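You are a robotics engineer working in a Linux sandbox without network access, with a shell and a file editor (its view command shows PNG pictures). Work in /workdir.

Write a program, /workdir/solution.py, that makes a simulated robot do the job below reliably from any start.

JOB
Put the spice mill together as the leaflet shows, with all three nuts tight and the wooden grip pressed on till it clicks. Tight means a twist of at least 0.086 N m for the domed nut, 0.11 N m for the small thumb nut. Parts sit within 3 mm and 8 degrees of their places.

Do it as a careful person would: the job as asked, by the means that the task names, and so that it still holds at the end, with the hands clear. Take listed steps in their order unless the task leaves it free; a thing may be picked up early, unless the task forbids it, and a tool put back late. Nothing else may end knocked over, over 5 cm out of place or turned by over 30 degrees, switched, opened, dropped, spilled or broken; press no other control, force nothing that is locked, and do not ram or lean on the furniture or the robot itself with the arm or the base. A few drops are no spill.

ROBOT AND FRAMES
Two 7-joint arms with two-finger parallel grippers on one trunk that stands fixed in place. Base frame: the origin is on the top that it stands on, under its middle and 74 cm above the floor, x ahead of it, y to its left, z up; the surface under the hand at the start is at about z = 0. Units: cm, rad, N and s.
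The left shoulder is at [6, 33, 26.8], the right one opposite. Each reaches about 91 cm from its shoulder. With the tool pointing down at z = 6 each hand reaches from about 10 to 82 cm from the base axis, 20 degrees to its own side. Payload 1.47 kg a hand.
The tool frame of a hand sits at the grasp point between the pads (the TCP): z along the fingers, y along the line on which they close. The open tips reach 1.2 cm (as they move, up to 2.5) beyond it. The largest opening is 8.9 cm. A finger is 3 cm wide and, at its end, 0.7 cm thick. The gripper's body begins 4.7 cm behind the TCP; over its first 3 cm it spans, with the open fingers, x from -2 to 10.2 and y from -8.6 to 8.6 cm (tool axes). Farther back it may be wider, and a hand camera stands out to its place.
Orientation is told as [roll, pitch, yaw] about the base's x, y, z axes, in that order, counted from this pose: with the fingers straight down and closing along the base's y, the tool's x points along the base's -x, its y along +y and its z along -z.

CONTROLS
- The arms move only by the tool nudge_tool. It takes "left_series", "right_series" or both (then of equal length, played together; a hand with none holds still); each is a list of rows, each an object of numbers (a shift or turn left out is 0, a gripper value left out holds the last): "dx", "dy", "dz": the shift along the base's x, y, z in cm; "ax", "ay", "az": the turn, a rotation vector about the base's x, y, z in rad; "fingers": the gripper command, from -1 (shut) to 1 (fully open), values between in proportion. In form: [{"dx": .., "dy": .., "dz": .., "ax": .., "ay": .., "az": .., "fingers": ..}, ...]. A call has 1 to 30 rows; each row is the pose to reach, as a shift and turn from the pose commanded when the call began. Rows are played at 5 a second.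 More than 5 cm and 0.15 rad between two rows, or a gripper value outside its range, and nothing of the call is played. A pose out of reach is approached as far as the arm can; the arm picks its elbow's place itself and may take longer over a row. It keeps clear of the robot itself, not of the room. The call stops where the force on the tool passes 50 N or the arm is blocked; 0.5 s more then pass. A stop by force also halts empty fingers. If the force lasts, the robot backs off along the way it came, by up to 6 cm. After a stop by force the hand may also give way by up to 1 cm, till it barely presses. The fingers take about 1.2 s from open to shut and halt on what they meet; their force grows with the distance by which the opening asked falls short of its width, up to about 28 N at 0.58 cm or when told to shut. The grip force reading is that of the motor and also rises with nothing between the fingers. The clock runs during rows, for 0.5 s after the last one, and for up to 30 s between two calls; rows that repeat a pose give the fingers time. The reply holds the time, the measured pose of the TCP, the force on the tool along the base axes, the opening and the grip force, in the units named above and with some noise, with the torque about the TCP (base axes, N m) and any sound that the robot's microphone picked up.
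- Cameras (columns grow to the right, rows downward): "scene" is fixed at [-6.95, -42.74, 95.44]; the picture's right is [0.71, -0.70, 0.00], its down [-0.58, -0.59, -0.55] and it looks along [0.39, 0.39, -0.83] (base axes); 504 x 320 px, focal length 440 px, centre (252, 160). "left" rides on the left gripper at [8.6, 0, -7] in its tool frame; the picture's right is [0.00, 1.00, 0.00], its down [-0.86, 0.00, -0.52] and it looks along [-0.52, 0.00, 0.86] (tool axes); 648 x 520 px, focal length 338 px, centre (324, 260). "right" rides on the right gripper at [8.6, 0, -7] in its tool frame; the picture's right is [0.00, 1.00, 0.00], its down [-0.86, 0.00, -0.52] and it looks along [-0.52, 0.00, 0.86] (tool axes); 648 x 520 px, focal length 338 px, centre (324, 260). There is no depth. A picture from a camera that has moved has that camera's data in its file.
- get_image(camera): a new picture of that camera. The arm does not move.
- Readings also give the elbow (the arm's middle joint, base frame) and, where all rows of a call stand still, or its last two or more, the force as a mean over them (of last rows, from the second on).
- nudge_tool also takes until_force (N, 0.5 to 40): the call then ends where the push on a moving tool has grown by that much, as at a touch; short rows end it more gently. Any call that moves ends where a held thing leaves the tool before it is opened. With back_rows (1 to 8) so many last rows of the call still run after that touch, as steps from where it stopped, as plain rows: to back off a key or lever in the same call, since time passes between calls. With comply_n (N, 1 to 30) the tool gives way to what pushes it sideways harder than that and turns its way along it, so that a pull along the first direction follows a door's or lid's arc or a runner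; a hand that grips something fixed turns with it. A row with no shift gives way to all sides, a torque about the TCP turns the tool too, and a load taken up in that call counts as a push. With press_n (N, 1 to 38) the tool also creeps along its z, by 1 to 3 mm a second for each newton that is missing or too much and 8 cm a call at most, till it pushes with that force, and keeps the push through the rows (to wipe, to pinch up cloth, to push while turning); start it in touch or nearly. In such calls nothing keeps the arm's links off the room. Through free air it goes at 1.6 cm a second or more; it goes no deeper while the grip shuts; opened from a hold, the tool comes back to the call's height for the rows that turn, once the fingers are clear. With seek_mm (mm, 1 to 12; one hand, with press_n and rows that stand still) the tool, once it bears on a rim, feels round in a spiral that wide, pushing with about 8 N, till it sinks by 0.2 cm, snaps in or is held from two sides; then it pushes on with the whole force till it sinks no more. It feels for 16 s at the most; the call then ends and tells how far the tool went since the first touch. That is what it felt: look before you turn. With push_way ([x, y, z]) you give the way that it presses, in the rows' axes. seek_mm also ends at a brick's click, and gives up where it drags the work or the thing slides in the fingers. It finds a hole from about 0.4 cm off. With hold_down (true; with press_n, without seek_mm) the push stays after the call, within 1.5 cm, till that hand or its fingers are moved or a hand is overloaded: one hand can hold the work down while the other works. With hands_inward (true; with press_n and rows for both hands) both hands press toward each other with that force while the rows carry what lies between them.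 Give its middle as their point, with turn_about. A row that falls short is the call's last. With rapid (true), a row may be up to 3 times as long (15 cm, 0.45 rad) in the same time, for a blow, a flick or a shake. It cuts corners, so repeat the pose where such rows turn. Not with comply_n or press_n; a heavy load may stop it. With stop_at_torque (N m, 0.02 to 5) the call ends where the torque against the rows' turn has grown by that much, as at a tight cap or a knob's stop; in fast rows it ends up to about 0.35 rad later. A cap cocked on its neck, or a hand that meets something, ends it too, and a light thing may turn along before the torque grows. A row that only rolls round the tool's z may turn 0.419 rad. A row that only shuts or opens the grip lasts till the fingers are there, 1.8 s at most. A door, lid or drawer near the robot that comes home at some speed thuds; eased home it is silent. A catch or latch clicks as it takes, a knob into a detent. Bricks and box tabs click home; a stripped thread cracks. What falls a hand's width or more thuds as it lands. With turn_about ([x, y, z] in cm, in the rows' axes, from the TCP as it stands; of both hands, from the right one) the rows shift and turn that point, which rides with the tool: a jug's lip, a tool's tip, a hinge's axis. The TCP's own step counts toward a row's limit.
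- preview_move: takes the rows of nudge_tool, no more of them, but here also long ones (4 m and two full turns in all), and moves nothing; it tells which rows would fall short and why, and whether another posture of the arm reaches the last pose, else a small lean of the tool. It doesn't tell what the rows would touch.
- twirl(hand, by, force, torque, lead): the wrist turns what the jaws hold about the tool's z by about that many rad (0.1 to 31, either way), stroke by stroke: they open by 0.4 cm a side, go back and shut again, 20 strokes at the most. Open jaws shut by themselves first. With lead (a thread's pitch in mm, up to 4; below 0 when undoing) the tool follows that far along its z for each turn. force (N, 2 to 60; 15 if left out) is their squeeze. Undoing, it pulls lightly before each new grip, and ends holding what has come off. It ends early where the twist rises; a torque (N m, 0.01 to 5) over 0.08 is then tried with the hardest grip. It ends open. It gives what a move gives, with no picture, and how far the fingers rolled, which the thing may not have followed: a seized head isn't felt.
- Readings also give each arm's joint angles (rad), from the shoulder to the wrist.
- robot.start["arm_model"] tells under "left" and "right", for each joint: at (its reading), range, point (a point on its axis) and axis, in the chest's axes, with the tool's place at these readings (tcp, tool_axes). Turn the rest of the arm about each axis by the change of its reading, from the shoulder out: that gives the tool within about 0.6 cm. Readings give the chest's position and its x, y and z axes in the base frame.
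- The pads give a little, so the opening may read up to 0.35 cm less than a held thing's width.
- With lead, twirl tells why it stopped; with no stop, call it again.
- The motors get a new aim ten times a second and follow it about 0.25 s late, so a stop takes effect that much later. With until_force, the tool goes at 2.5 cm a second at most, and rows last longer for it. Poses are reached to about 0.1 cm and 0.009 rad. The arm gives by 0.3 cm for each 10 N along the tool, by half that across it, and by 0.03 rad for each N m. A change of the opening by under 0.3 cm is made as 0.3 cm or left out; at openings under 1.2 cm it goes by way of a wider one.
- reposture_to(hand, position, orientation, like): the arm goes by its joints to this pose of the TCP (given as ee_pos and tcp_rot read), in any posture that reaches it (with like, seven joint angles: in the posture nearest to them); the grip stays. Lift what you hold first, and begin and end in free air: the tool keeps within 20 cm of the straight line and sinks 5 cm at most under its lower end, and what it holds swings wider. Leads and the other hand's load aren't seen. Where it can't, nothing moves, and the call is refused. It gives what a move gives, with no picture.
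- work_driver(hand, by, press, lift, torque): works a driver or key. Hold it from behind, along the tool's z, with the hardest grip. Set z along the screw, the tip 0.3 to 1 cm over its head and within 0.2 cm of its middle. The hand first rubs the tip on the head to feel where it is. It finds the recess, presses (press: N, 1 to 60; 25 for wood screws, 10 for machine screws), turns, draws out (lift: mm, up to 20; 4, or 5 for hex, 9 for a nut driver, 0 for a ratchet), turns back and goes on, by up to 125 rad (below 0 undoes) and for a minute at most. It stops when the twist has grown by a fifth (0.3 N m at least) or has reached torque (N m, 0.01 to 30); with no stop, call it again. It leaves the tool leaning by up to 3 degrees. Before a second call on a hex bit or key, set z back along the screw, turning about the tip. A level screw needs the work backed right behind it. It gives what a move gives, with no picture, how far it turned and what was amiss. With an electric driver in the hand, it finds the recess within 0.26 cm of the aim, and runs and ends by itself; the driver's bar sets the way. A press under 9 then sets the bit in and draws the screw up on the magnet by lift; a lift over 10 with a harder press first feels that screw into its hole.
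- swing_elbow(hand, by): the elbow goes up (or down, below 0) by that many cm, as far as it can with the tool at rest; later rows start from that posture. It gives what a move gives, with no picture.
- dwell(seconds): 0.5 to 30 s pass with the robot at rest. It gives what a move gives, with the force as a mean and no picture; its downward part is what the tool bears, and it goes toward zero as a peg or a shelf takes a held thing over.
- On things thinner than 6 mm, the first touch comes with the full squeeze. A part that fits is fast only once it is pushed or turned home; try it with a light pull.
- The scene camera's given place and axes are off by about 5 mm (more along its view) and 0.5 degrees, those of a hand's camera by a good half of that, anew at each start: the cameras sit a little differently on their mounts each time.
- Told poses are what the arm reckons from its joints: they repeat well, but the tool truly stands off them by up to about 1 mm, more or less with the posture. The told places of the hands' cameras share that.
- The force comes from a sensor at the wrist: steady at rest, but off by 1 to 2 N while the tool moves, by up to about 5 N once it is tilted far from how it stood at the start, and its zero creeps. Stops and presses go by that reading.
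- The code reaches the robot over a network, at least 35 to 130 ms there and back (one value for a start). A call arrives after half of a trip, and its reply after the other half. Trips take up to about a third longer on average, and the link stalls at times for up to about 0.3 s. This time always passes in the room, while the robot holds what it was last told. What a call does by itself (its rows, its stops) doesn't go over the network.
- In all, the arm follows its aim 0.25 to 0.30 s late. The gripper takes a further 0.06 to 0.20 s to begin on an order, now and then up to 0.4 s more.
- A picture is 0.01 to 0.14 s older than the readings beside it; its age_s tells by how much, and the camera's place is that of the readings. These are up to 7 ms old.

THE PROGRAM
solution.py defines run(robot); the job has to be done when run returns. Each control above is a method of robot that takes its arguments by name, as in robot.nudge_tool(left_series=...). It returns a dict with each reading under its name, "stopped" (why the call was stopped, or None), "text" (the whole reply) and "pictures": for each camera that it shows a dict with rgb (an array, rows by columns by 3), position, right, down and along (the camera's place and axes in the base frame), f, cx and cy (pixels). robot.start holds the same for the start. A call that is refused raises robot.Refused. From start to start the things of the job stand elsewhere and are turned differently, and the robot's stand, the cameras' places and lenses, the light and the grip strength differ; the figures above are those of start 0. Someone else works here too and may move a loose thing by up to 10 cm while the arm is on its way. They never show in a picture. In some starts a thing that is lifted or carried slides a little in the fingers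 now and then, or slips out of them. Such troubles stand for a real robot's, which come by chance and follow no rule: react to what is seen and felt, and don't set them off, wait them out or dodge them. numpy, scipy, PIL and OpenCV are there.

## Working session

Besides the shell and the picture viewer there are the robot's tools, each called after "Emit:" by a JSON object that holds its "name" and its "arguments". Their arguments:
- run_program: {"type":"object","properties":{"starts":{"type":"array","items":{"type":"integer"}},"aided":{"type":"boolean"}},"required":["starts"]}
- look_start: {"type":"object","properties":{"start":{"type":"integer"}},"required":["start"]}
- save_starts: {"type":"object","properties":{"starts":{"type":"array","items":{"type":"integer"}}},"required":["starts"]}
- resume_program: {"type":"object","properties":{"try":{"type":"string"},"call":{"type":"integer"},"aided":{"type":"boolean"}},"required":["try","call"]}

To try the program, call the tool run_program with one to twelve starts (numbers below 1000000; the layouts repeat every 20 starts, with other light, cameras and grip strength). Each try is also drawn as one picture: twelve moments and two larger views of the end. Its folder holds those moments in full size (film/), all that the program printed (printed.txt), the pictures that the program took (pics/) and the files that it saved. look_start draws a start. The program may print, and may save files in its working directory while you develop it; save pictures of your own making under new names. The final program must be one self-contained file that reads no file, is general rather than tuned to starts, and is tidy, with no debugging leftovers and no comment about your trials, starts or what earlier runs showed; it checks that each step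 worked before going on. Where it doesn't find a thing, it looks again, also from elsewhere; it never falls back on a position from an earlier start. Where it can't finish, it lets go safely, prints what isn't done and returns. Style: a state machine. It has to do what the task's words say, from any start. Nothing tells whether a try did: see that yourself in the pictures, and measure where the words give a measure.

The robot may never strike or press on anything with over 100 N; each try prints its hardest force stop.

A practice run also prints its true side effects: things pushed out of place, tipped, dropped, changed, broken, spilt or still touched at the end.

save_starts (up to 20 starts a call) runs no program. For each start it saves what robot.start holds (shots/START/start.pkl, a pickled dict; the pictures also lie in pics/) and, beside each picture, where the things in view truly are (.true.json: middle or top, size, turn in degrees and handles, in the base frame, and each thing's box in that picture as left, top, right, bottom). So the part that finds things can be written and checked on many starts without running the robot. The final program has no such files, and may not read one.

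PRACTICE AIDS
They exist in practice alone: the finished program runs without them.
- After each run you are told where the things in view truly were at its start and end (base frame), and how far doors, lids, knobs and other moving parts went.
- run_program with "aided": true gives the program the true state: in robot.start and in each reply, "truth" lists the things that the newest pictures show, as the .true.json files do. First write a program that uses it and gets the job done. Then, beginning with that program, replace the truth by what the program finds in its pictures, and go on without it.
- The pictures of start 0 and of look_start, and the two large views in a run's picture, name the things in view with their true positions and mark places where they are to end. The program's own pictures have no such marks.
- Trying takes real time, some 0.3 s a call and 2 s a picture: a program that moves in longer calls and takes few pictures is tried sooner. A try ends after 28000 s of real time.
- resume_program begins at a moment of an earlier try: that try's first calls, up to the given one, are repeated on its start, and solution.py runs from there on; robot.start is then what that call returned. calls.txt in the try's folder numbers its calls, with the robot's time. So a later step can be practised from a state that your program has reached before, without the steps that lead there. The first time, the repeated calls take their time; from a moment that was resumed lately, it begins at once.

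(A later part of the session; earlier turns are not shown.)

```bash
cd /workdir; cat src/90_job.py
```

```text
# ---------------------------------------------------------------- the job

class State(Enum):
    SURVEY = auto()
    SQUARE_BOX = auto()
    NEXT_PART = auto()
    FIND = auto()
    SEARCH = auto()
    CHOOSE = auto()
    GRASP = auto()
    SET_DOWN = auto()
    CARRY = auto()
    LINE_UP = auto()
    SLIDE_IN = auto()
    PUSH_HOME = auto()
    INSERT = auto()
    START_THREAD = auto()
    SCREW = auto()
    PRESS_ON = auto()
    RELEASE = auto()
    CHECK = auto()
    RECOVER = auto()
    FINISH = auto()


# How often a state may be entered for one part.
LIMITS = {State.SURVEY: 3, State.SQUARE_BOX: 6, State.FIND: 24, State.SEARCH: 10, State.CARRY: 14, State.LINE_UP: 24,
          State.PUSH_HOME: 6, State.SCREW: 6, State.PRESS_ON: 4, State.RECOVER: 20}

# The left hand's places, yaws and leans for an overview of the table; the right hand's are their mirror images.
OVERVIEW = [((34, 3, 26), 0.1, 0.15), ((42, 37, 26), 1.3, 0.45), ((23, 56, 28), 1.9, 0.55),
            ((20, 16, 29), 1.5, 0.2), ((25, 24, 28), 3.1, 0.3), ((31, 17, 26), 4.5, 0.6)]


class Job:
    def __init__(self, robot):
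        self.bench = Bench()
        self.rig, self.things = Rig(robot, self.bench), self.bench.things
        self.left, self.right = self.rig.hands
        self.step, self.plan, self.stage, self.views = None, None, 0, []
        self.visits, self.failed, self.last_place = Counter(), [], None
        self.threaded, self.fast, self.resume = False, False, State.SURVEY

    @property
    def hand(self):
        return self.plan.hand

    @property
    def part(self):
        return self.things[self.step.name]

    def run(self, state=State.SURVEY):
        while state is not State.FINISH:
            self.visits[state] += 1
            if self.visits[state] > LIMITS.get(state, np.inf) or self.rig.calls > MOST_CALLS:
                break
            try:
                state = getattr(self, state.name.lower())()
            except Trouble as trouble:
                print(f"{state.name}: {trouble}")
                state = State.RECOVER
        self.finish()

    # ------------------------------------------------------------ looking

    def look(self, marks, shape, count, spans, slants, views=()):
        """Adds pictures of some points from new sides, taken by the nearer hand if it can."""
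        views, target = list(views), marks.mean(0)
        near = min(self.rig.hands, key=lambda hand: abs(hand.home[0][1] - target[1]) + 22 * hand.parked)
        for _ in range(count):
            for hand in (near, near.other):
                hand.other.park()
                pose = hand.vantage(marks, shape, [view.eye for view in views], spans, slants)
                if pose:
                    views.append(hand.picture_from(*pose))
                    break
        if not views:
            raise Trouble("no place to look from")
        return views

    def overview(self, shift):
        views = []
        for hand in self.rig.hands:
            hand.other.park()
            own = []
            for (x, y, z), yaw, lean in OVERVIEW:
                p, R = np.array([x + shift, hand.sign * y, z + abs(shift)], float), tool_axes(hand.sign * yaw, lean)
                q = hand.reach(p, R, self.bench.ground(), hand.other.blocks())
                if q is not None:
                    own.append(hand.picture_from(p, R, q))
            hand.sight_in(own)
            views += own
        return views

    def survey(self):
        self.things.clear()
        views = self.overview(3 * (self.visits[State.SURVEY] - 1))
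        if not self.bench.find_fixtures(views):
            return State.SURVEY
        self.bench.find_parts(Relief(views, *TABLE, 0.25))
        self.bench.measure_all(views)
        for view in views:
            (self.left if view.side == "left" else self.right).mount = view.mount
        self.resume = State.SQUARE_BOX
        return State.SQUARE_BOX

    def find(self):
        self.resume, self.threaded = State.FIND, False
        if self.step.name not in self.things:
            return State.SEARCH
        self.last_place, self.views = self.part.middle, []
        for count in (2, 1):
            span = 19 + self.part.shape.radius
            self.views = self.look(self.part.dots(30), self.part.shape, count, (span, span + 5), (0.7, 0.5, 0.9), self.views)
            if not self.bench.locate(self.step.name, self.views):
                return State.SEARCH
            if tilt(self.part.R) < 0.03:
                break
        return State.CHOOSE

    def search(self):
        """Looks around the place where the part was last seen, and the next time all over the table."""
        name = self.step.name
        self.things.pop(name, None)
        self.resume, self.bench.leniency = State.FIND, 1 + 0.5 * (self.visits[State.SEARCH] - 1)
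        if self.last_place is not None:
            middle, self.last_place = self.last_place * [1, 1, 0], None
            marks = middle + [(x, y, 1.5) for x, y in product((-9, -3, 3, 9), repeat=2)]
            views = self.look(marks, None, 4, (34, 39), (0.3, 0.45))
            self.bench.find_parts(Relief(views, middle[:2] - 24, middle[:2] + 24, 0.2))
        else:
            views, across = [], 3 * (self.visits[State.SEARCH] % 3)
            for board, corner in product(self.bench.boards, [(9, 8), (9, -8), (-11, -9), (-11, 9)]):
                marks = board.t + [(corner[0] + x, corner[1] + y, 1.5) for x, y in product((-4, 4), repeat=2)]
                views = self.look(marks, None, 1, (31 + across, 38), (0.3, 0.45), views)
            self.bench.find_parts(Relief(views, *TABLE, 0.25))
            if name not in self.things:
                self.bench.mistaken.clear()
                self.bench.find_parts_anew(Relief(views + self.overview(across - 3), *TABLE, 0.25))
        return State.FIND

    # ------------------------------------------------------------ taking a part

    def square_box(self):
        """The drawer goes in from the front, so a box that faces away is turned by its seat ring."""
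        box = self.bench.box
        angle = np.clip(-heading(box.R), -1.7, 1.7)
        if abs(angle) < 0.35:
            return State.NEXT_PART
        p = box.t + UP * (BOX_TOP + 0.15 + tip_reach(6.4))
        hand, R, q = self.rig.handiest(p, circle(12), -1.15 * angle)
        hand.other.park()
        hand.travel(p + 6 * UP, R, q)
        hand.grip(7.8)
        if self.bench.follow_box([hand.picture()]) > 1:
            return State.SQUARE_BOX
        if hand.feel(p, 5, 0.3) > 0.3:
            raise Trouble("the fingers did not get round the seat ring")
        hand.grip(SHUT)
        shift = [0, np.clip(self.bench.middle[1] - box.t[1], -3, 3), 0]
        hand.move(hand.p + shift + 0.1 * UP, step=0.5)
        hand.move(hand.p, about_z(1.1 * angle) @ R)
        hand.grip(7.8)
        hand.move(hand.p + 8 * UP)
        self.bench.move_box(box.moved(shift, about_z(angle)))
        self.bench.follow_box(self.look(self.bench.box.dots(30), box.shape, 2, (32, 37), (0.5, 0.3)))
        return State.SQUARE_BOX

    def next_part(self):
        remaining = [step for step in STEPS if step.name not in self.bench.fitted]
        if not remaining:
            return State.FINISH
        self.step, self.plan = remaining[0], None
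        self.visits, self.failed, self.last_place, self.fast, self.bench.leniency = Counter(), [], None, False, 1.0
        return State.FIND

    def choose(self):
        self.plan = Planner(self.rig, self.step, self.failed).plan()
        if not self.plan:
            raise Trouble(f"no way to grasp the {self.step.name}")
        return State.GRASP

    def grasp(self):
        plan, hand, name, width = self.plan, self.hand, self.step.name, self.plan.pinch.band.width
        p, R = plan.pinch.pose(plan.spin, self.part)
        self.failed.append((self.part.middle, R, hand))
        above = way_out(R) * (self.part.skin[:, 2].max() - (p + tip_reach(width) * R[:, 2])[2] + 3.5)
        hand.other.park()
        hand.travel(p + above, R, plan.q)
        hand.grip(plan.opening)
        if not self.bench.confirm(name, hand.picture(), self.views):
            return State.FIND
        p, R = plan.pinch.pose(plan.spin, self.part)
        hand.move(p + above, R, 1.0)
        if hand.feel(p, 4, 0.25) > 0.25:
            raise Trouble(f"the fingers met something beside the {name}")
        hand.grip(SHUT)
        if not -0.45 < hand.width - width < 0.3:
            raise Trouble(f"the fingers did not close on the {name}")
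        centred = hand.p + hand.R[:, 1] * ((p - hand.p) @ hand.R[:, 1])
        hand.load = Load(name, width, *[self.part.within(R, centred)] * 2)
        if hand.feel(hand.p + 3.5 * UP, 12, 0.35) > 0.5:
            hand.feel(p, 2, 0.2)
            hand.let_go(plan.opening)
            raise Trouble(f"the {name} did not come up")
        return State.CARRY if plan.to_seat else State.SET_DOWN

    def set_down(self):
        hand, goal = self.hand, self.plan.goal
        p, R = hand.pose_for(goal.thing)
        self.resume = State.FIND
        hand.other.park()
        hand.travel(p + 5 * UP, R, goal.q)
        if not 0.05 < hand.feel(p + UP * (goal.drop - 1.2), 2.5, 0.2) < 2.3:
            self.failed.append((goal.thing.middle, R, hand))
            raise Trouble(f"the {self.step.name} cannot be put down there")
        hand.let_go(min(hand.width + 1.2, WIDEST))
        hand.move(hand.p + 5 * UP)
        self.things[self.step.name] = goal.thing
        return State.FIND

    # ------------------------------------------------------------ putting it in

    def target(self, height=0.0, aside=(0, 0, 0)):
        """Where the part is wanted, at some height over its seat."""
        step, base = self.step, self.things[self.step.base]
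        thing = Thing(self.part.shape, self.plan.goal.thing.R, np.add(step.seat, aside)).placed(base.R, base.t).moved(height * UP)
        if step.base == "box" and thing.t[2] > 12:
            spindle = self.things["spindle"]
            thing.t[:2] = spindle.at([0, 0, min(thing.middle[2], SPINDLE_TOP) - spindle.t[2]])[:2]
            if step.name == "crank":
                thing.R = about_z(wrap(heading(spindle.R) - heading(thing.R), QUARTER)) @ thing.R
        return thing

    def staged(self):
        return self.target(self.step.stages[self.stage], DRAWER_OUT * (self.step.name == "drawer"))

    def bring_helper(self, marks, poses=()):
        """Takes the other hand to a new side from which it sees these points, clear of the working arm in the given poses."""
        hand, helper = self.hand, self.hand.other
        postures = [q for q in (hand.chain.inverse(p, R, hand.q, 0) for p, R in poses) if q is not None]
        p, R = poses[0] if poses else (hand.p, hand.R)
        helper.grip(SHUT)
        for _ in range(3):
            eyes = [p + R @ CAMERA_AT, *self.plan.eyes[-2:] * bool(poses)]
            pose = helper.vantage(marks, self.part.shape, eyes, (23, 27, 32), (1.05, 0.85, 1.25), postures)
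            if not pose:
                return
            with suppress(Shortfall):
                helper.travel(*pose)
                self.plan.eyes += (helper.p + helper.R @ CAMERA_AT,)
                return

    def both_views(self):
        return [hand.picture() for hand in self.rig.hands if not hand.parked]

    def carry(self):
        hand, step, self.stage, self.resume = self.hand, self.step, 0, State.FIND
        hand.other.park()
        staged = self.staged()
        p, R = hand.pose_for(staged)
        top = max(self.things[name].skin[:, 2].max() for name in ("box", *self.bench.fitted))
        hand.travel(p + UP * max(3, top + 2 - staged.t[2]), R, self.plan.goal.q)
        seat, _ = hand.pose_for(self.target(0, DRAWER_LET_GO * (step.name == "drawer")))
        carried, self.things[step.name] = self.part, staged
        lower = staged.dots(60)
        lower = lower[lower[:, 2] < staged.t[2] + 2.5]
        marks = np.r_[lower, np.linspace(staged.t - 0.7 * UP, staged.t - 2 * UP, len(lower))] if step.name != "drawer" else lower
        self.bring_helper(marks, [(p, R), (seat, R), (seat + 5.5 * UP, R)])
        self.things[step.name] = carried
        views = self.both_views()
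        if self.bench.follow_box(views) > 1.5:
            return State.CARRY
        self.measure(views)
        return State.LINE_UP

    def measure(self, views):
        """Measures the held part together with the mill, so that the cameras' errors cancel."""
        hand, load, kind = self.hand, self.hand.load, KIND[self.step.name]
        firm, loose = (grip_tie(hand.R[:, 1], self.part.R[:, 2], kind in ("hopper", "ring", "spindle"), free) for free in (False, True))
        slides = [(0, 0, 0), *product((-0.4, 0, 0.4), [0], (-0.4, 0.4, 0.8))]
        slid = best_of([refine(self.part.moved(hand.R @ slide), views, (3, 2, 1.5), firm) for slide in slides], views)
        pivots = [turn(angle * hand.R[:, 1]) for angle in (0, *both(0.15), *both(0.3))]
        pivoted = best_of([refine(slid.moved(R=R), views, (4, 3, 2, 1.5), loose) for R in pivots], views)
        gain = support(pivoted, views)[0] - support(slid, views)[0]
        part, tie = (pivoted, loose) if gain > (0.12 if self.step.sweep else 0.04) else (slid, firm)
        part, = self.bench.measure_mill(views, [part], [tie])
        if support(part, views)[0] < 0.35:
            raise Trouble(f"the {load.name} is not seen in the hand")
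        load.thing = (keyed(kind, part, views) if kind in KEYS else part).within(hand.R, hand.p)
        if self.step.name == "crank":
            self.things["spindle"] = keyed("spindle", self.things["spindle"], views)
        hand.read()

    def line_up(self):
        hand = self.hand
        p, R = hand.pose_for(self.staged())
        hand.move(np.array([*p[:2], hand.p[2]]), R, 1.0)
        if hand.feel(p, 3, 0.4) > 0.3:
            raise Trouble(f"the {self.step.name} touched too early")
        for _ in range(3):
            self.measure(self.both_views())
            staged = self.staged()
            miss = distance(self.part.t, staged.t) + 3 * angle_between(self.part.R, staged.R)
            hand.move(*hand.pose_for(staged), 1.0)
            if miss < 0.25:
                break
        return State.SLIDE_IN if self.step.name == "drawer" else State.INSERT

    def slide_in(self):
        hand, out = self.hand, self.hand.p
        aside = [(0, 0, 0), (0, 0, -0.15), (0, 0.17, -0.05), (0, -0.17, -0.05), (0, 0, 0.12)][(self.visits[State.SLIDE_IN] - 1) % 5]
        plinth, entered, inside = (hand.pose_for(self.target(0, place + aside))[0]
                                   for place in (DRAWER_ON_PLINTH, DRAWER_ENTERED, DRAWER_LET_GO))
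        hand.feel(np.array([*plinth[:2], out[2]]), 3, 0.15)
        hand.feel(plinth, 3, 0.1)
        if hand.feel(entered, 3.5, 0.15) > 0.5 or hand.feel(inside, 7, 0.2) > 1.8:
            hand.move(np.array([*out[:2], hand.p[2]]), step=1.0)
            hand.move(out, step=1.0)
            return self.missed()
        self.resume = State.PUSH_HOME
        hand.let_go(hand.width + 1.2)
        hand.move(hand.p + 4 * UP)
        return State.PUSH_HOME

    def push_home(self):
        """Pushes the drawer in by its knob; where the fingers come to a stop tells whether it is home."""
        hand, seat = self.hand, self.target()
        knob = np.array([-7.0, 0, 1.0 + tip_reach(0)])
        before = self.part.at(knob - [0.9, 0, 0])
        hand.move(np.array([*before[:2], hand.p[2]]), seat.R @ tool_axes(self.plan.spin))
        hand.grip(SHUT)
        hand.feel(before, 3, 0.3)
        hand.feel(seat.at(knob + [0.7, 0, 0]), 2 + 2 * self.visits[State.PUSH_HOME], 0.15)
        stop = hand.p
        hand.move(hand.p - seat.R[:, 0])
        hand.move(hand.p + 11 * UP)
        self.bench.follow_box(self.both_views())
        seat = self.target()
        short = knob[0] - seat.own(stop)[0]
        self.things["drawer"] = seat.moved(-max(short, 0) * seat.R[:, 0])
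        if short < -0.45:
            self.last_place = seat.at(DRAWER_OUT)
            return State.SEARCH
        return State.PUSH_HOME if short > 0.22 else self.done()

    def stir(self, radius, angle):
        """Moves the part about under a light push, so that it finds its hole."""
        hand, part = self.hand, self.part
        hand.press([hand.pose_for(Thing(part.shape, about_z(angle * np.sin(a)) @ part.R,
                                        part.t + radius * np.array([np.cos(2 * a), np.sin(2 * a), 0]) * (a > 0)))
                    for a in (*circle(14)[1:], 0)], 3)

    def insert(self):
        hand, step, self.resume, self.rig.heard = self.hand, self.step, State.CHECK, ""
        last = self.stage + 1 == len(step.stages)
        height = (self.plan.goal.drop or -0.15) if last else step.stages[self.stage + 1]
        p, start = hand.pose_for(self.target(height))[0], hand.p
        allowed, wide = 0.2 - min(height, 0) + step.proud, self.plan.misses % 2
        hand.tare()
        for k, radius in enumerate((0.1, 0.2, 0.3, 0.4, 0) if wide else (0.07, 0.14, 0.22, 0.1, 0)):
            if hand.p[2] - p[2] < 0.05 or hand.feel(p) < allowed + 0.45 * (k > 2 and step.sweep > 0):
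                if not last:
                    self.stage += 1
                    return State.LINE_UP
                return State.START_THREAD if step.sweep else State.RELEASE
            if radius:
                self.stir(radius, step.wiggle * (k + 1) / 4)
                p[:2] = hand.p[:2]
        hand.move(np.array([*hand.p[:2], start[2]]), step=1.0)
        return self.missed()

    def missed(self):
        """The part is lined up anew; every second time it is brought anew."""
        self.plan.misses += 1
        if self.plan.misses % 2 == 0:
            raise Trouble(f"the {self.step.name} does not go in")
        return State.LINE_UP

    def release(self):
        hand = self.hand
        if self.step.name == "crank":
            hand.move(*hand.pose_for(Thing(self.part.shape, self.bench.box.R @ self.plan.goal.thing.R, self.part.t)))
        hand.let_go(min(hand.width + 0.8, WIDEST))
        hand.feel(hand.p + 2.5 * UP, 5, 0.4)
        hand.grip(min(hand.width + 2, WIDEST))
        hand.move(hand.p + 3 * UP)
        return State.CHECK

    # ------------------------------------------------------------ nuts and grip

    def cage_crank(self):
        """The other hand's fingers stand on both sides of the crank, so that it cannot swing."""
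        helper, crank, box = self.hand.other, self.things["crank"], self.bench.box

        def pose(way):
            R = tool_axes(way + np.pi, -1.0)
            return box.t + about_z(way) @ [8.3, 0, 15.3] - tip_reach(2.2) * R[:, 2], R

        p, R = pose(heading(crank.R))
        q = helper.reach(p - 11 * R[:, 2], R, self.bench.ground(), self.hand.blocks())
        if q is None:
            raise Trouble("no way to hold the crank")
        helper.travel(p - 11 * R[:, 2], R, q)
        helper.grip(6)
        if helper.feel(p, 4, 0.4) > 0.5:
            raise Trouble("the fingers did not get round the crank")
        helper.grip(2.2)
        helper.move(*pose(heading(box.R) - QUARTER + 0.06), 0.5)

    def uncage_crank(self):
        helper = self.hand.other
        helper.grip(5)
        helper.move(helper.p - 11 * helper.R[:, 2])
        self.things["crank"] = Thing(SHAPES["crank"], self.bench.box.R @ about_z(-QUARTER), self.things["crank"].t)

    def start_thread(self):
        """Turns the nut under a light push, then tries with a light pull whether it has found its thread."""
        hand, step = self.hand, self.step
        hand.other.park()
        for _ in range(3):
            nut, angles = self.part, np.linspace(0, step.sweep / 3, 7)[1:]
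            hand.press([hand.pose_for(Thing(nut.shape, about_z(-a) @ nut.R, nut.t + hand.give)) for a in angles], 4)
        nut, pulls = self.part, []
        for _ in range(6):
            hand.play([(hand.p + 0.15 * UP, hand.R)] * 3)
            pulls.append(-hand.force[2])
            if pulls[-1] > 2.6 or len(pulls) > 1 and min(pulls[-2:]) > 1.3:
                hand.load, self.threaded, self.things[step.name] = None, True, nut
                return State.SCREW
        hand.move(hand.p + 0.6 * UP)
        self.plan.troubles += 1
        raise Trouble(f"the {step.name} did not find its thread")

    def screw(self):
        hand, step, nut, opening = self.hand, self.step, self.part, self.plan.pinch.band.width + 0.7
        first = heading(self.bench.box.R @ self.plan.goal.thing.R) + self.plan.spin
        centre = self.plan.pinch.pose(0, Thing(nut.shape, np.eye(3), nut.t))[0]
        lowest = centre[2] - (nut.t[2] - step.seat[2])
        if distance(hand.p, centre) > 1:
            hand.travel(centre + 5 * UP, tool_axes(first), self.plan.goal.q)
            hand.grip(opening + 0.8)
            if hand.feel(centre, 4, 0.25) > 0.3:
                raise Trouble(f"the fingers did not get round the {step.name}")
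        hand.grip(opening)
        hand.move(centre)
        if step.name == "domed nut":
            self.cage_crank()
        hand.tare()
        self.fast = any(hand.stroke(first, step.sweep, opening, PITCH * (hand.p[2] > lowest)) and self.tighten(first - step.sweep)
                        for _ in range(34))
        hand.grip(opening + 0.2)
        hand.move(hand.p + 5 * UP)
        if step.name == "domed nut":
            self.uncage_crank()
        self.things[step.name] = self.target()
        return State.CHECK

    def tighten(self, last):
        """Turns on in small steps, as far as the stroke allows, until the wrist feels the twist that is asked."""
        hand = self.hand
        for k in range(8):
            if k > 1 and hand.torque[2] < 0.04 or wrap(heading(hand.R @ DOWN) - last) < -0.1:
                break
            hand.play([(hand.p, about_z(-a) @ hand.R) for a in (0.03, 0.06, 0.06, 0.06)])
            if hand.torque[2] > self.step.torque:
                return True
        return False

    def press_on(self):
        """Presses the grip down; its dome lies between the fingertips, so that the crank cannot swing away."""
        p = self.part.at([0, 0, 3.35]) + tip_reach(1.4) * UP
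        hand, R, q = self.rig.handiest(p, np.add(heading(self.things["crank"].R), ACROSS))
        self.plan.hand = hand
        hand.other.park()
        hand.travel(p + 4 * UP, R, q)
        hand.grip(1.4)
        if hand.feel(p - 0.7 * UP, 3, 0.2) < 0.05:
            raise Trouble("the fingers did not meet the grip")
        for force in (14, 22, 28, 34, 40):
            hand.feel(hand.p - (0.4 + 0.04 * force) * UP, force, 0.1)
            if self.clicked:
                break
        hand.move(hand.p + 5 * UP)
        return State.CHECK

    @property
    def clicked(self):
        return "snap" in self.rig.heard or "click" in self.rig.heard

    # ------------------------------------------------------------ checking and ending

    def check(self):
        step, kind = self.step, KIND[self.step.name]
        if self.hand.other.parked or step.sweep:
            self.bring_helper(self.target().dots(40))
        self.views = views = self.both_views()
        self.bench.follow_box(views)
        self.bench.measure_mill(views)
        seat = self.target()
        if step.name == "crank":
            seat.R = self.bench.box.R @ self.plan.goal.thing.R
        seated = self.bench.swung(seat, views) if step.name == "crank" else refine(seat, views, (3, 2, 1.5), STANDING)
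        tie = FREE if step.name == "crank" else STANDING
        raised = best_of([refine(seat.moved(s * UP), views, (3, 2, 1.5), tie) for s in (0.5, 0.9, 1.3, 1.8, 2.4, 3)], views)
        self.hand.other.park()
        if raised.t[2] > seat.t[2] + 0.45 and support(raised, views)[0] > max(support(seated, views)[0] + 0.08, 0.45):
            self.things[step.name], self.resume = raised, State.CHECK if self.threaded else State.FIND
            return State.SCREW if self.threaded else State.CHOOSE
        if support(seated, views)[0] < 0.35 or step.sweep and not self.threaded:
            self.last_place = seat.middle
            return State.SEARCH
        self.things[step.name] = seated if kind in ("spindle", "crank", "grip") else seat
        if step.sweep and not self.fast:
            return State.SCREW
        return State.PRESS_ON if step.name == "grip" and not self.clicked else self.done()

    def done(self):
        self.bench.fitted.append(self.step.name)
        return State.NEXT_PART

    def replan(self, to_seat):
        """Looks for another way for the held part: to its seat, or else to the table."""
        plan, planner = self.plan, Planner(self.rig, self.step, self.failed)
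        grasp = plan.hand, plan.pinch, plan.spin
        seat = to_seat and planner.seat_goal(*grasp)
        ways = (UPRIGHT, LYING, ANYHOW) if KIND[self.step.name] in ROUND else (UPRIGHT, ANYHOW)
        goal = seat or next(filter(None, (planner.table_goal(*grasp, tips) for tips in ways)), None)
        if goal:
            plan.goal, plan.to_seat = goal, bool(seat)

    def recover(self):
        if self.plan and self.hand.load:
            self.plan.troubles += 1
            self.replan(self.plan.to_seat and self.plan.troubles < 3)
            return State.CARRY if self.plan.to_seat else State.SET_DOWN
        for hand in self.rig.hands:
            with suppress(Shortfall):
                if hand.p[2] < 28:
                    hand.grip(min(hand.width + 0.8, WIDEST))
                    hand.feel(hand.p + 5 * way_out(hand.R), 8, 0.5)
        if self.resume is State.CHECK:
            self.hand.other.park()
        return self.resume

    def finish(self):
        for hand in self.rig.hands:
            with suppress(Trouble):
                if hand.load:
                    self.replan(False)
                    if not self.plan.to_seat:
                        self.set_down()
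            with suppress(Trouble):
                hand.park()
        undone = [step.name for step in STEPS if step.name not in self.bench.fitted]
        print(f"Not done: {', '.join(undone)}." if undone else "The spice mill is put together.")


def run(robot):
    Job(robot).run()
```

```bash
cd /workdir; cat src/70_hands.py src/80_plans.py
```

```text
# ---------------------------------------------------------------- moving the arms

SHUT = 0.0
PITCH = 0.1
MOST_CALLS = 2500


class Trouble(Exception):
    """A step did not go as meant."""


class Shortfall(Trouble):
    """The robot would not make a move, or not all of it."""


@dataclass
class Load:
    name: str
    width: float
    thing: Thing  # in the tool's frame
    anchor: Thing  # the same, as it was grasped or has clearly slid since


class Rig:
    def __init__(self, robot, bench):
        self.robot, self.bench, self.reply, self.calls, self.heard = robot, bench, robot.start, 0, ""
        self.hands = [Hand(self, side) for side in ("left", "right")]
        self.hands[0].other, self.hands[1].other = self.hands[::-1]

    def call(self, control, **arguments):
        self.calls += 1
        try:
            self.reply = getattr(self.robot, control)(**arguments)
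        except self.robot.Refused as refusal:
            raise Shortfall(f"refused: {refusal}") from None
        self.heard += str(self.reply.get("heard") or "")
        for hand in self.hands:
            hand.read()
        return self.reply["stopped"]

    def handiest(self, p, yaws, sweep=0.0):
        """The hand, the tool's axes and the posture that best reach a point from above at one of these yaws."""
        options = [(hand, R, hand.reach(p, R, self.bench.ground(), hand.other.blocks(hand.other.home_q), sweep))
                   for hand in self.hands for R in map(tool_axes, yaws)]
        options = [option for option in options if option[2] is not None]
        if not options:
            raise Trouble("no hand reaches there")
        return min(options, key=lambda option: option[0].strain(p, option[2]))


class Hand:
    def __init__(self, rig, side):
        self.rig, self.bench, self.side, self.chain = rig, rig.bench, side, Chain(rig.robot.start, side)
        self.sign = 1 if side == "left" else -1
        self.mount, self.load, self.other, self.barred, self.zero = np.zeros(6), None, None, [], np.zeros((2, 3))
        self.shoulder = Block(both(9.5), both(9.5), (17, 36), at=self.chain.points[0] * [1, 1, 0])
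        self.home = np.array([20, 55 * self.sign, 32]), tool_axes(-2.15 * self.sign)
        self.home_q = next(self.chain.postures(*self.home))
        self.read()

    def read(self):
        def reading(key):
            return np.array(self.rig.reply[f"{self.side}_{key}"], float)

        self.p, self.R, self.q = reading("ee_pos"), from_angles(reading("tcp_rot")), reading("joint angles")
        self.width, (self.force, self.torque) = float(reading("grip_width")), [reading("ft_force"), reading("ft_torque")] - self.zero
        if self.load:
            self.bench.things[self.load.name] = self.load.thing.placed(self.R, self.p)

    def tare(self):
        self.zero = self.zero + [self.force, self.torque]
        self.read()

    def pose_for(self, thing):
        """The tool's pose that brings the held part to this pose."""
        R = thing.R @ self.load.thing.R.T
        return thing.t - R @ self.load.thing.t, R

    def blocks(self, q=None):
        p, R = (self.p, self.R) if q is None else self.chain.forward(q)[:2]
        return [Blocks(finger_blocks(self.width) + palm_blocks(self.width), R, p),
                Blocks(self.chain.link_blocks(self.q if q is None else q) + [self.shoulder])]

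    def picture(self):
        picture = self.rig.robot.get_image(camera=self.side)["pictures"][self.side]
        own = [Blocks(finger_blocks(self.width) + palm_blocks(self.width)[-4:], self.R, self.p, 0.06),
               Blocks(self.chain.link_blocks(self.q)[:2])]
        return View(picture, self.side, self.mount, own + self.other.blocks(), self.bench.things)

    def sight_in(self, views):
        """Corrects the camera's mount by where its pictures, the last from this pose, show the fingertips."""
        told = views[-1].project(self.p + self.R @ [1.29, 0, tip_reach(self.width)])
        miss = (told - fingertips(views, told)) * 12 / views[-1].f
        if np.linalg.norm(miss) < 1:
            self.mount = self.mount + np.linalg.solve(UNKNOWN_MOUNT, 300 ** 2 * miss @ AT_TIPS)
        for view in views:
            view.set_mount(self.mount)

    def fits(self, q, ground, obstacles, margin=1.5):
        """Whether the arm keeps clear of the things, of itself and of the obstacles in this posture."""
        p, R, joints, _ = self.chain.forward(q)
        palm = np.r_[palm_dots(4.0)[::3], finger_dots(2.0)[::15]] @ R.T + p
        limb = np.r_[np.linspace(joints[3], joints[4], 7), np.linspace(joints[4], p - 19 * R[:, 2], 4)]
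        return (distance(p[:2], self.other.chain.points[0][:2]) > 27 and ground.gap(limb, 6) > 5.5
                and Blocks(self.chain.link_blocks(q)[:2] + [CAMERA_STAND]).distance(palm).min() > 2
                and Blocks([CAMERA_STAND]).distance(limb).min() > 7
                and all(blocks.distance(palm).min() > margin and blocks.distance(limb).min() > margin + 4.5 for blocks in obstacles))

    def strain(self, p, q):
        """How awkward a posture is, with the hand at p."""
        return self.chain.strain(q) + 0.05 * max(-self.sign * p[1] - 5, 0)

    def reach(self, p, R, ground, obstacles, sweep=0.0, margin=1.5):
        """A posture for the pose from which the wrist can still turn clockwise by `sweep`, or None."""
        for q in self.chain.postures(p, R):
            wrist = q[6] - sweep * self.chain.forward(q)[3][6, 2]
            if abs(wrist) < 2.98 and all(distance(q, bad) > 0.4 for bad in self.barred) and self.fits(q, ground, obstacles, margin):
                return q
        return None

    def route(self, p, R, q, least=0, obstacles=()):
        """How high to rise before and after the swing to a pose so that it is free, with the posture after it."""
        ground, obstacles = self.bench.ground(self.load and self.load.name), [*self.other.blocks(), *obstacles]
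        width, berth = round(self.width, 1), 2.5 if distance(p, self.p) < 25 else 5
        dots = np.vstack([finger_dots(width)[::5], palm_dots(width)[::2], *([self.load.thing.dots(100)] if self.load else [])])

        def free(q):
            tcp, tool, _, _ = self.chain.forward(q)
            radius = berth if min(distance(tcp[:2], p[:2]), distance(tcp[:2], self.p[:2])) > 8 else 2.5
            return ground.gap(dots @ tool.T + tcp, radius) > 2.5 and self.fits(q, ground, obstacles, 0.5)

        for height in (height for height in (0, 16, 22, 28, 34, 40, 46) if height >= least):
            start, end = (np.array([*point[:2], max(point[2], height)]) for point in (self.p, p))
            first, last = self.chain.inverse(start, self.R, self.q, 0), self.chain.inverse(end, R, q)
            if first is not None and last is not None:
                level = np.linspace(first, last, 8 + int(distance(start, end) / 4 + 4 * np.abs(last - first).max()))
                upright = np.r_[np.linspace(self.q, first, 5)[1:-1], np.linspace(last, q, 5)[1:-1]]
                if all(map(free, level)) and all(self.fits(posture, ground, obstacles, 0.5) for posture in upright):
                    return start, end, last
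        return None

    def travel(self, p, R, q):
        """Goes to a pose; where the robot refuses, on a higher way with shorter legs. A posture that fails is barred."""
        for least, bow in ((0, 12), (28, 4)):
            try:
                return self.swing(p, R, q, least, bow)
            except Shortfall as shortfall:
                reason = shortfall
        self.barred.append(q)
        raise reason

    def swing(self, p, R, q, least, most_bow):
        """Swings to a pose by the joints, in legs that are short enough for the arm to take them as planned."""
        start, end, q = self.route(p, R, q, least) or (*(np.array([*point[:2], max(point[2], 34)]) for point in (self.p, p)), q)
        if start[2] > self.p[2] + 0.1:
            self.move(start)
        bow = distance(self.chain.forward((self.q + q) / 2)[0], (self.p + end) / 2)
        for posture in np.linspace(self.q, q, 2 + int(np.sqrt(bow / most_bow)))[1:-1]:
            self.repose(*self.chain.forward(posture)[:2], posture)
        self.repose(end, R, q)
        if end[2] > p[2] + 0.1:
            self.move(p, R)

    def repose(self, p, R, q):
        stopped = self.rig.call("reposture_to", hand=self.side, position=[float(x) for x in p],
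                                orientation=[float(x) for x in to_angles(R)], like=[float(x) for x in q])
        self.mind_load()
        if stopped or distance(self.p, p) > 1:
            raise Trouble(f"the {self.side} arm did not get there: {stopped}")

    @property
    def parked(self):
        return distance(self.p, self.home[0]) < 1 and angle_between(self.R, self.home[1]) < 0.1

    def park(self):
        if not self.parked:
            self.travel(*self.home, self.home_q)

    def mind_load(self):
        if self.load and self.width < self.load.width * 0.6 - 0.2:
            name, self.load = self.load.name, None
            raise Trouble(f"the {name} slipped out")

    def play(self, poses, **options):
        """Plays poses, each with an opening or without, and tells whether the call was stopped."""
        rows = []
        for p, R, *opening in poses:
            row = dict(zip(("dx", "dy", "dz", "ax", "ay", "az"), [*(p - self.p), *turn_vector(R @ self.R.T)]))
            row.update({"fingers": np.clip(2 * width / WIDEST - 1, -1, 1) for width in opening})
            rows.append({key: float(value) for key, value in row.items()})
        stopped = self.rig.call("nudge_tool", **{f"{self.side}_series": rows}, **options)
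        self.mind_load()
        if "out of reach" in self.rig.reply["text"]:
            raise Shortfall(f"the {self.side} arm fell short")
        return bool(stopped)

    def press(self, poses, force):
        self.play(poses, press_n=float(np.clip(force + self.zero[0, 2], 1.5, 8)), push_way=[0, 0, -1])

    @property
    def give(self):
        """The shift that eases a sideways push."""
        return 0.03 * np.clip(self.force, -4, 4) * [1, 1, 0]

    def stroke(self, first, sweep, opening, pitch):
        """Opens the fingers, turns them back to the first yaw, shuts them and turns on; tells whether the twist has risen."""
        yaw, p = first - sweep / 2 + wrap(heading(self.R @ DOWN) - first + sweep / 2), self.p + self.give
        back = np.linspace(yaw, first, int(abs(first - yaw) / 0.38) + 2)
        self.play([(p, tool_axes(a), opening) for a in (yaw, *back)] + [(p, tool_axes(first), SHUT)])
        if self.width < opening - 1.3:
            raise Trouble("the fingers closed on nothing")
        on = [(self.p - pitch * a / (2 * np.pi) * UP, about_z(-a) @ self.R) for a in np.linspace(0, sweep, 7)[1:]]
        return self.play(on, stop_at_torque=0.1) or self.torque[2] > 0.1

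    def grip(self, width):
        self.play([(self.p, self.R, width)] * 2)

    def let_go(self, width):
        self.load = None
        self.grip(width)

    def line(self, p, R, step):
        swivel = turn_vector(R @ self.R.T)
        count = int(max(distance(p, self.p) / step, np.linalg.norm(swivel) / 0.12)) + 1
        return [(self.p + (p - self.p) * s, turn(swivel * s) @ self.R) for s in np.arange(1, count + 1) / count]

    def move(self, p, R=None, step=2.5):
        """A straight move through free air."""
        R = self.R if R is None else R
        for _ in range(2):
            poses = self.line(p, R, step) + [(p, R)] * 2
            for k in range(0, len(poses), 30):
                if self.play(poses[k:k + 30]):
                    raise Trouble(f"the {self.side} hand was stopped: {self.rig.reply['stopped']}")
            if distance(self.p, p) < 0.3:
                return
        if distance(self.p, p) > 0.6:
            raise Shortfall(f"the {self.side} arm fell short")

    def feel(self, p, force=3.0, step=0.15):
        """A straight move that ends at a touch; tells how much of the way is left."""
        way = unit(p - self.p)
        for _ in range(int(distance(p, self.p) / step / 28) + 1):
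            if self.play(self.line(p, self.R, step)[:30], until_force=force):
                break
        return (p - self.p) @ way

    def vantage(self, marks, shape, eyes, spans, slants, postures=()):
        """The pose and posture for the best look at some points, from another side than the other eyes, or None.

        The other arm may come to stand in the given postures; the look is meant for the first of them."""
        target, ground, body = marks.mean(0), self.bench.ground(), self.other.blocks(*postures[:1])
        obstacles = [blocks for q in (None, *postures) for blocks in self.other.blocks(q)]
        options = []
        for span, slant, bearing, upright in product(spans, slants, circle(18), (False, True)):
            p, R = camera_pose(target, span, bearing, slant, upright)
            sides = [(unit(eye - target), unit(p + R @ CAMERA_AT - target)) for eye in eyes]
            alike = [2 - abs(np.sin(bearing - np.arctan2(a[1], a[0]))) - np.linalg.norm(np.cross(a, b)) for a, b in sides]
            cost = 1.2 * max(alike, default=0) + 0.04 * span + 0.4 * abs(slant - slants[0]) + 0.5 * (1 + R[2, 2])
            options.append((cost + 0.04 * angle_between(R, self.R), p, R))
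        good = []
        for cost, p, R in sorted(options, key=lambda option: option[0]):
            bound = min((option[0] for option in good), default=np.inf)
            if cost > bound:
                break
            if ground.gap(np.r_[finger_dots(0.5)[::5], palm_dots(0.5)[::2]] @ R.T + p, 2.5) < 2.5:
                continue
            eye = p + R @ CAMERA_AT
            cost += 4 * np.mean(~in_sight(marks + 0.7 * unit(eye - marks), eye, body, self.bench.things, shape))
            q = self.reach(p, R, ground, obstacles, margin=3.5) if cost < bound else None
            if q is not None and cost + self.chain.strain(q) < bound and self.route(p, R, q, 0, obstacles[2:]):
                good.append((cost + self.chain.strain(q), p, R, q))
        return good[-1][1:] if good else None

    def picture_from(self, p, R, q):
        self.travel(p, R, q)
        if abs(self.width - 0.5) > 0.3:
            self.grip(0.5)
        return self.picture()


# ---------------------------------------------------------------- the leaflet's steps, and how to hold the parts for them

@dataclass(frozen=True)
class Step:
    name: str
    seat: tuple  # the part's place on its base
    stages: tuple  # the heights over its seat at which it is lined up
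    yaws: tuple = ()  # how it may be turned on its base; for a nut, how the hand may be turned
    wiggle: float = 0.0  # how far it is turned to and fro to find its seat
    drop: float = 0.0  # how far it may slide into its seat after it is let go
    proud: float = 0.0  # how far it stands over its seat until it is screwed or pressed on
    lean: float = 0.55  # how far the hand may lean
    sweep: float = 0.0  # the stroke with which a nut is screwed on
    torque: float = 0.0
    base: str = "box"


QUARTER = np.pi / 2
STEPS = [
    Step("drawer", (-2.1, 0, 1.2), (0,), yaws=(0,), lean=0.3),
    Step("spindle", (0, 0, SPINDLE_FOOT), (3.2,), yaws=tuple(circle(4)), lean=0.8),
    Step("cone", (0, 0, BOX_TOP), (11.6,), drop=1.1, lean=0.8),
    Step("ring", (0, 0, BOX_TOP), (11.6, 2.6), yaws=tuple(circle(2)), wiggle=0.2, lean=0.8),
    Step("hopper", (0, 0, 8), (7.7, 2.1), yaws=tuple(circle(2)), wiggle=0.07, lean=0),
    Step("left thumb nut", (0, STUD_Y, 8.5), (1.6,), yaws=(-QUARTER, QUARTER), proud=0.65, lean=0, sweep=2.04, torque=0.16),
    Step("right thumb nut", (0, -STUD_Y, 8.5), (1.6,), yaws=(QUARTER, -QUARTER), proud=0.65, lean=0, sweep=2.04, torque=0.16),
    Step("cover", (0, 0, 12.4), (6.4,)),
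    Step("collar", (0, 0, 15), (3.8,), drop=0.3, lean=0.8),
    Step("crank", (0, 0, CRANK_FOOT), (2.8,), yaws=(-QUARTER,), wiggle=0.2, drop=0.2, lean=0.8),
    Step("washer", (0, 0, 17), (1.8,), drop=0.35),
    Step("domed nut", (0, 0, 17.3), (1.5,), yaws=(1.3, 1.3 + QUARTER), proud=0.7, lean=0, sweep=2.04, torque=0.15),
    Step("grip", (PIN_X, 0, 0.4), (2.6,), proud=0.2, lean=1.1, base="crank"),
]
# Where the drawer is, from its seat: before the box, with its end on the plinth, just inside, and when it is let go.
DRAWER_OUT, DRAWER_ON_PLINTH, DRAWER_ENTERED, DRAWER_LET_GO = np.array([(-10.4, 0, 0.5), (-9.62, 0, 0.03), (-8.2, 0, 0.05), (-3.6, 0, 0.1)])
EASY = 1.6  # a plan that costs less than this is good enough

# How a part may be tipped when it is put down.
UPRIGHT, LYING, UPSIDE_DOWN = (0,), (QUARTER, -QUARTER), (np.pi,)
ANYHOW = UPRIGHT + LYING + UPSIDE_DOWN


@dataclass(frozen=True)
class Band:
    """A strip at which a part can be pinched, from so many sides."""
    width: float
    bottom: float
    top: float
    sides: tuple = tuple(circle(24))
    x: float = 0.0
    cost: float = 0.0


ACROSS = (0, np.pi)
BANDS = {
    "drawer": [Band(5.6, 1.0, 2.8, ACROSS, -2.4), Band(5.6, 1.0, 2.8, ACROSS, 1), Band(5.6, 1.0, 2.8, ACROSS, 3.8, 0.5)],
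    "spindle": [Band(1.2, 9.2, 11.2), Band(1.2, 5.5, 7.5, cost=0.5)],
    "cone": [Band(3.1, 0, 0.8)],
    "ring": [Band(4.8, 0.8, 2)],
    "hopper": [Band(7.8, 4.25, 5)],
    "thumb nut": [Band(2.16, 1.1, 2), Band(1.2, 0, 0.95, cost=0.3)],
    "cover": [Band(2.36, 1.55, 2.6)],
    "collar": [Band(2.6, 0, 1)],
    "crank": [Band(2.2, 0, 1, ACROSS), Band(2.2, 0.55, 1, (QUARTER, -QUARTER), cost=0.8)]
             + [Band(1.6, 0, 0.52, ACROSS, x, 1.5) for x in (3, 4.7, 6.4)] + [Band(0.5, 1, 2.4, tuple(circle(8)), PIN_X, 3)],
    "washer": [Band(2.3, 0, 0.3)],
    "domed nut": [Band(2.56, 0, 1.05)],
    "grip": [Band(2.56, 1.18, 2.6)],
}


@dataclass(frozen=True)
class Pinch:
    """The band's middle lies `aside` from the pads' middle and `depth` behind the tips."""
    band: Band
    lean: float
    aside: float
    depth: float
    cost: float

    def pose(self, spin, thing):
        R = thing.R @ tool_axes(spin, self.lean)
        middle = thing.at([self.band.x, 0, (self.band.bottom + self.band.top) / 2])
        return middle - R @ [self.aside, 0, tip_reach(self.band.width) - self.depth], R


@lru_cache(None)
def pinches(band, lean):
    """The places on the pads for a band at this lean, the surest first."""
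    length, found = band.top - band.bottom, []
    line = np.outer(np.linspace(-0.5, 0.5, 21) * length, tool_axes(0, lean)[2])
    for aside, depth in product((0, *both(0.4), *both(0.7), *both(1)), (-0.25, -0.15, -0.05, 0.05, 0.15, 0.25, 0.4, 0.6, 0.9, 1.3)):
        bite = length * np.mean((np.abs(aside + line[:, 0]) < 1.4) & (depth - line[:, 2] > 0.15 * abs(np.sin(lean))))
        if bite >= min(0.27, 0.7 * length):
            cost = band.cost + 1.3 * max(1 - bite / min(length, 0.9), 0) + 0.25 * abs(aside) + 0.1 * abs(depth - 0.6)
            found.append(Pinch(band, lean, aside, depth, cost))
    return sorted(found, key=lambda pinch: pinch.cost)


@lru_cache(None)
def suits(kind, pinch, spin):
    """Whether the gripper touches the part at the band alone."""
    part, width = Thing(SHAPES[kind], np.eye(3), np.zeros(3)), pinch.band.width
    p, R = pinch.pose(spin, part)
    P = part.dots(1500)
    return (Blocks(finger_blocks(width + 0.12), R, p).distance(P).min() > 0
            and Blocks(finger_blocks(width + 1), R, p).distance(P).min() > 0.12
            and Blocks(palm_blocks(width), R, p).distance(P).min() > 0.5)


def way_out(R):
    """The most upward direction in which open fingers can leave a part."""
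    return unit(UP - R[2, 1] * R[:, 1])


@dataclass
class Goal:
    cost: float
    thing: Thing  # a seat is given in its base's frame
    q: np.ndarray
    drop: float = 0.0


@dataclass
class Plan:
    cost: float
    hand: Hand
    pinch: Pinch
    spin: float
    opening: float
    q: np.ndarray
    goal: Goal
    to_seat: bool
    troubles: int = 0
    misses: int = 0
    eyes: tuple = ()  # from where the other hand has watched


class Planner:
    """Chooses the hand and the grasp that take a part to its seat, or else to a place from where it can be taken there."""

    def __init__(self, rig, step, failed):
        self.rig, self.bench, self.step, self.kind, self.failed = rig, rig.bench, step, KIND[step.name], failed
        self.ground, self.shape = self.bench.ground(step.name), SHAPES[self.kind]
        self.postures, self.goals, self.prospects = {}, {}, {}
        self.spots = {hand: self.free_spots(hand) for hand in rig.hands}

    def plan(self):
        part = self.bench.things[self.step.name]
        direct, usual = self.search(part), LYING if self.kind == "grip" else UPRIGHT
        if direct:
            plans = [direct, direct.cost > 2.5 and self.search(part, usual)]
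            return min(filter(None, plans), key=lambda plan: plan.cost + 0.6 * (not plan.to_seat))
        ways = (usual, LYING, UPSIDE_DOWN, ANYHOW) if self.kind in ROUND or tilt(part.R) > 1 else (usual,)
        return next(filter(None, (self.search(part, tips) for tips in ways)), None)

    def prospect(self, thing):
        """What it would cost to take the part on from this place on the table."""
        key = *np.round(thing.middle), *np.round(thing.R[:, 2] if self.kind in ROUND else thing.R.ravel(), 1)
        if key not in self.prospects:
            if tilt(thing.R) > 2:
                plan = self.search(thing, LYING, np.inf)
            else:
                plan = self.search(thing, (), EASY) or tilt(thing.R) > 1 and self.search(thing, UPRIGHT, 2 * EASY)
            self.prospects[key] = plan.cost / (2 - plan.to_seat) if plan else np.inf
        return self.prospects[key]

    def posture(self, hand, p, R, sweep=0.0):
        key = hand.side, sweep, *np.round(p / 4), *np.round(R, 2).ravel()
        if key not in self.postures:
            q = hand.reach(p, R, self.ground, hand.other.blocks(hand.other.home_q), sweep)
            can_lift = q is not None and hand.chain.inverse(np.array([*p[:2], max(p[2], 35)]), R, q) is not None
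            self.postures[key] = q if can_lift else None
        return self.postures[key]

    def room(self, p, R, width):
        """How much room the fingers have to their sides at a grasp, or 0."""
        fingers = np.r_[finger_dots(width), finger_dots(min(width + 0.7, WIDEST))] @ R.T + p
        if fingers[:, 2].min() < 0.05 or self.ground.gap(fingers, 0.2) < 0.05 or self.ground.gap(palm_dots(width + 1) @ R.T + p, 0.9) < 0.6:
            return 0
        fingers = np.vstack([fingers + way_out(R) * rise for rise in (0, 1.5, 3.5)])
        return max((room for room in (0.2, 0.5, 0.9) if self.ground.gap(fingers, room) >= 0.05), default=0)

    def search(self, part, tips=(), enough=0.0):
        """The best plan that takes the part to its seat, or with tips to the table, where it is put down in one of these ways."""
        if self.step.sweep and not tips and tilt(part.R) > 0.01:
            return None
        turns, best = [], None
        for band in BANDS[self.kind]:
            for spin, lean in product(band.sides, np.arange(-16, 17) * np.pi / 16):
                R = part.R @ tool_axes(spin, lean)
                wanted = any(np.cos(tip + lean) > 0.45 for tip in tips) if tips else abs(lean) <= self.step.lean
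                if wanted and R[2, 2] < -0.45 and abs(R[2, 1]) < 0.7:
                    retried = sum(distance(p, part.middle) < 3 and angle_between(R, old) < 0.35 for p, old, _ in self.failed)
                    turns.append((1.5 * (1 + R[2, 2]) + 0.8 * abs(R[2, 1]) + 0.15 * abs(lean) + retried, band, spin, lean))
        for turn_cost, band, spin, lean in sorted(turns, key=lambda entry: entry[0]):
            hands = list(self.rig.hands)
            for pinch in pinches(band, lean):
                cost, bound = turn_cost + pinch.cost, best.cost - 0.4 * best.goal.cost if best else np.inf
                if not hands or cost > bound - 0.1 or best and best.cost < enough:
                    break
                if not suits(self.kind, pinch, 0 if self.kind in ROUND else spin):
                    continue
                p, R = pinch.pose(spin, part)
                room = self.room(p, R, band.width)
                for hand in list(hands) if room else ():
                    q = self.posture(hand, p, R)
                    if q is None:
                        hands.remove(hand)
                        continue
                    total = cost + {0.2: 1.0, 0.5: 0.3, 0.9: 0}[room] + hand.strain(p, q) + 0.3 * sum(old is hand for *_, old in self.failed)
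                    goal = total < bound and (self.table_goal(hand, pinch, spin, tips) if tips else self.seat_goal(hand, pinch, spin))
                    if goal and (not best or total + goal.cost < best.cost):
                        opening = min(band.width + 0.7 + 1.5 * (room - 0.2), WIDEST)
                        best = Plan(total + goal.cost, hand, pinch, spin, opening, q, goal, not tips)
                    if goal and room == 0.9 and goal.drop < 0.1:
                        hands.remove(hand)
        return best

    def lift_needed(self, p, R, width):
        """By how much the opened gripper would cut into what stands there."""
        width = min(width + 0.6, WIDEST)
        return max(0.04 - self.ground.gap(finger_dots(width) @ R.T + p, 0.2), 0.2 - self.ground.gap(palm_dots(width) @ R.T + p, 0.5), 0)

    def seat_goal(self, hand, pinch, spin):
        step, base = self.step, self.bench.things[self.step.base]
        if pinch.band.width < 1 or step.sweep and (pinch.aside or pinch.band.cost) or step.name == "domed nut" and hand.side != "left":
            return None
        seat = step.seat + DRAWER_LET_GO * (step.name == "drawer")
        to_stage = UP * step.stages[0] / 2 + base.R @ (DRAWER_OUT - DRAWER_LET_GO) * (step.name == "drawer")
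        ways, options = step.yaws or circle(12), []
        for rank, way in enumerate(ways):
            thing = Thing(self.shape, about_z(way + step.sweep / 2 - spin * (self.kind in ROUND)), seat)
            key = hand.side, pinch, way, spin * (self.kind not in ROUND)
            if key not in self.goals:
                p, R = pinch.pose(spin, thing.placed(base.R, base.t))
                drop = 0 if step.sweep else self.lift_needed(p, R, pinch.band.width)
                q = self.posture(hand, p + to_stage, R, step.sweep) if drop <= step.drop else None
                self.goals[key] = drop, q
            drop, q = self.goals[key]
            if q is not None:
                options.append(Goal(0.5 * drop + hand.chain.strain(q) + 1.5 * rank * bool(step.sweep), thing, q, drop))
        return min(options, key=lambda goal: goal.cost, default=None)

    def free_spots(self, hand):
        """Free places on the table or on a board, the most roomy and handy first."""
        P = np.stack(np.meshgrid(np.arange(17, 48), np.arange(-38, 39) + round(self.bench.middle[1]), [0.0]), -1).reshape(-1, 3)
        P = P[np.linalg.norm(P[:, :2] - hand.other.chain.points[0][:2], axis=1) > 29]
        least, most = round(min(self.shape.hi[:2]) + 1), round(self.shape.radius + 1)
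        for board in self.bench.boards:
            P[(np.abs(board.own(P)[:, :2]) < board.shape.hi[:2] - least).all(1), 2] = BOARD_TOP
        cost = 0.05 * np.linalg.norm(P - [26, 4 * hand.sign, 0], axis=1) + 99 * (self.ground.height(P, least) > P[:, 2] + 0.1)
        for room, height in ((0, 0.1), (2, 0.1), (4, 1), (8, 5)):
            cost += self.ground.height(P, most + room) > P[:, 2] + height
        for place, *_ in self.failed:
            cost += 2 * (np.linalg.norm(P - place, axis=1) < 6)
        spots = []
        for _ in range(10):
            spots += [P[cost.argmin()]] * bool(cost.min() < 99)
            cost[np.linalg.norm(P - P[cost.argmin()], axis=1) < 8] = 99
        return spots

    def rests_freely(self, thing, level):
        P = thing.dots(150)
        return self.ground.height(P, 0.9).max() < level + 0.1 and self.ground.height(P, 0.2).min() > level - 0.1

    def table_goal(self, hand, pinch, spin, tips):
        tried = []
        for (rank, spot), tip in product(enumerate(self.spots[hand]), tips):
            if np.cos(tip + pinch.lean) < 0.45:
                continue
            options, most = [], 0.05 if self.kind == "thumb nut" and tip == 0 else 0.7
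            for way in circle(8):
                key = hand.side, pinch, rank, tip, way, spin * (self.kind not in ROUND)
                if key not in self.goals:
                    thing = resting(self.shape, about_z(way) @ about_y(tip) @ about_z(-spin), 0).moved(spot)
                    p, R = pinch.pose(spin, thing)
                    drop = self.lift_needed(p, R, pinch.band.width)
                    q = self.posture(hand, p, R) if drop <= most and self.rests_freely(thing, spot[2]) else None
                    self.goals[key] = None if q is None else (hand.strain(p, q) + 1.2 * drop, thing.t, q, drop)
                if self.goals[key]:
                    cost, t, q, drop = self.goals[key]
                    thing = Thing(self.shape, about_z(way) @ about_y(tip) @ about_z(-spin), t)
                    options.append(Goal(cost + 0.2 * rank + 0.3 * abs(tip + pinch.lean), thing, q, drop))
            for goal in sorted(options, key=lambda goal: goal.cost):
                prospect = 0 if tips is ANYHOW else self.prospect(goal.thing)
                goal.cost += 0.6 * prospect
                if prospect < EASY:
                    return goal
                tried += [goal] * bool(prospect < np.inf)
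        return min(tried, key=lambda goal: goal.cost, default=None)
```

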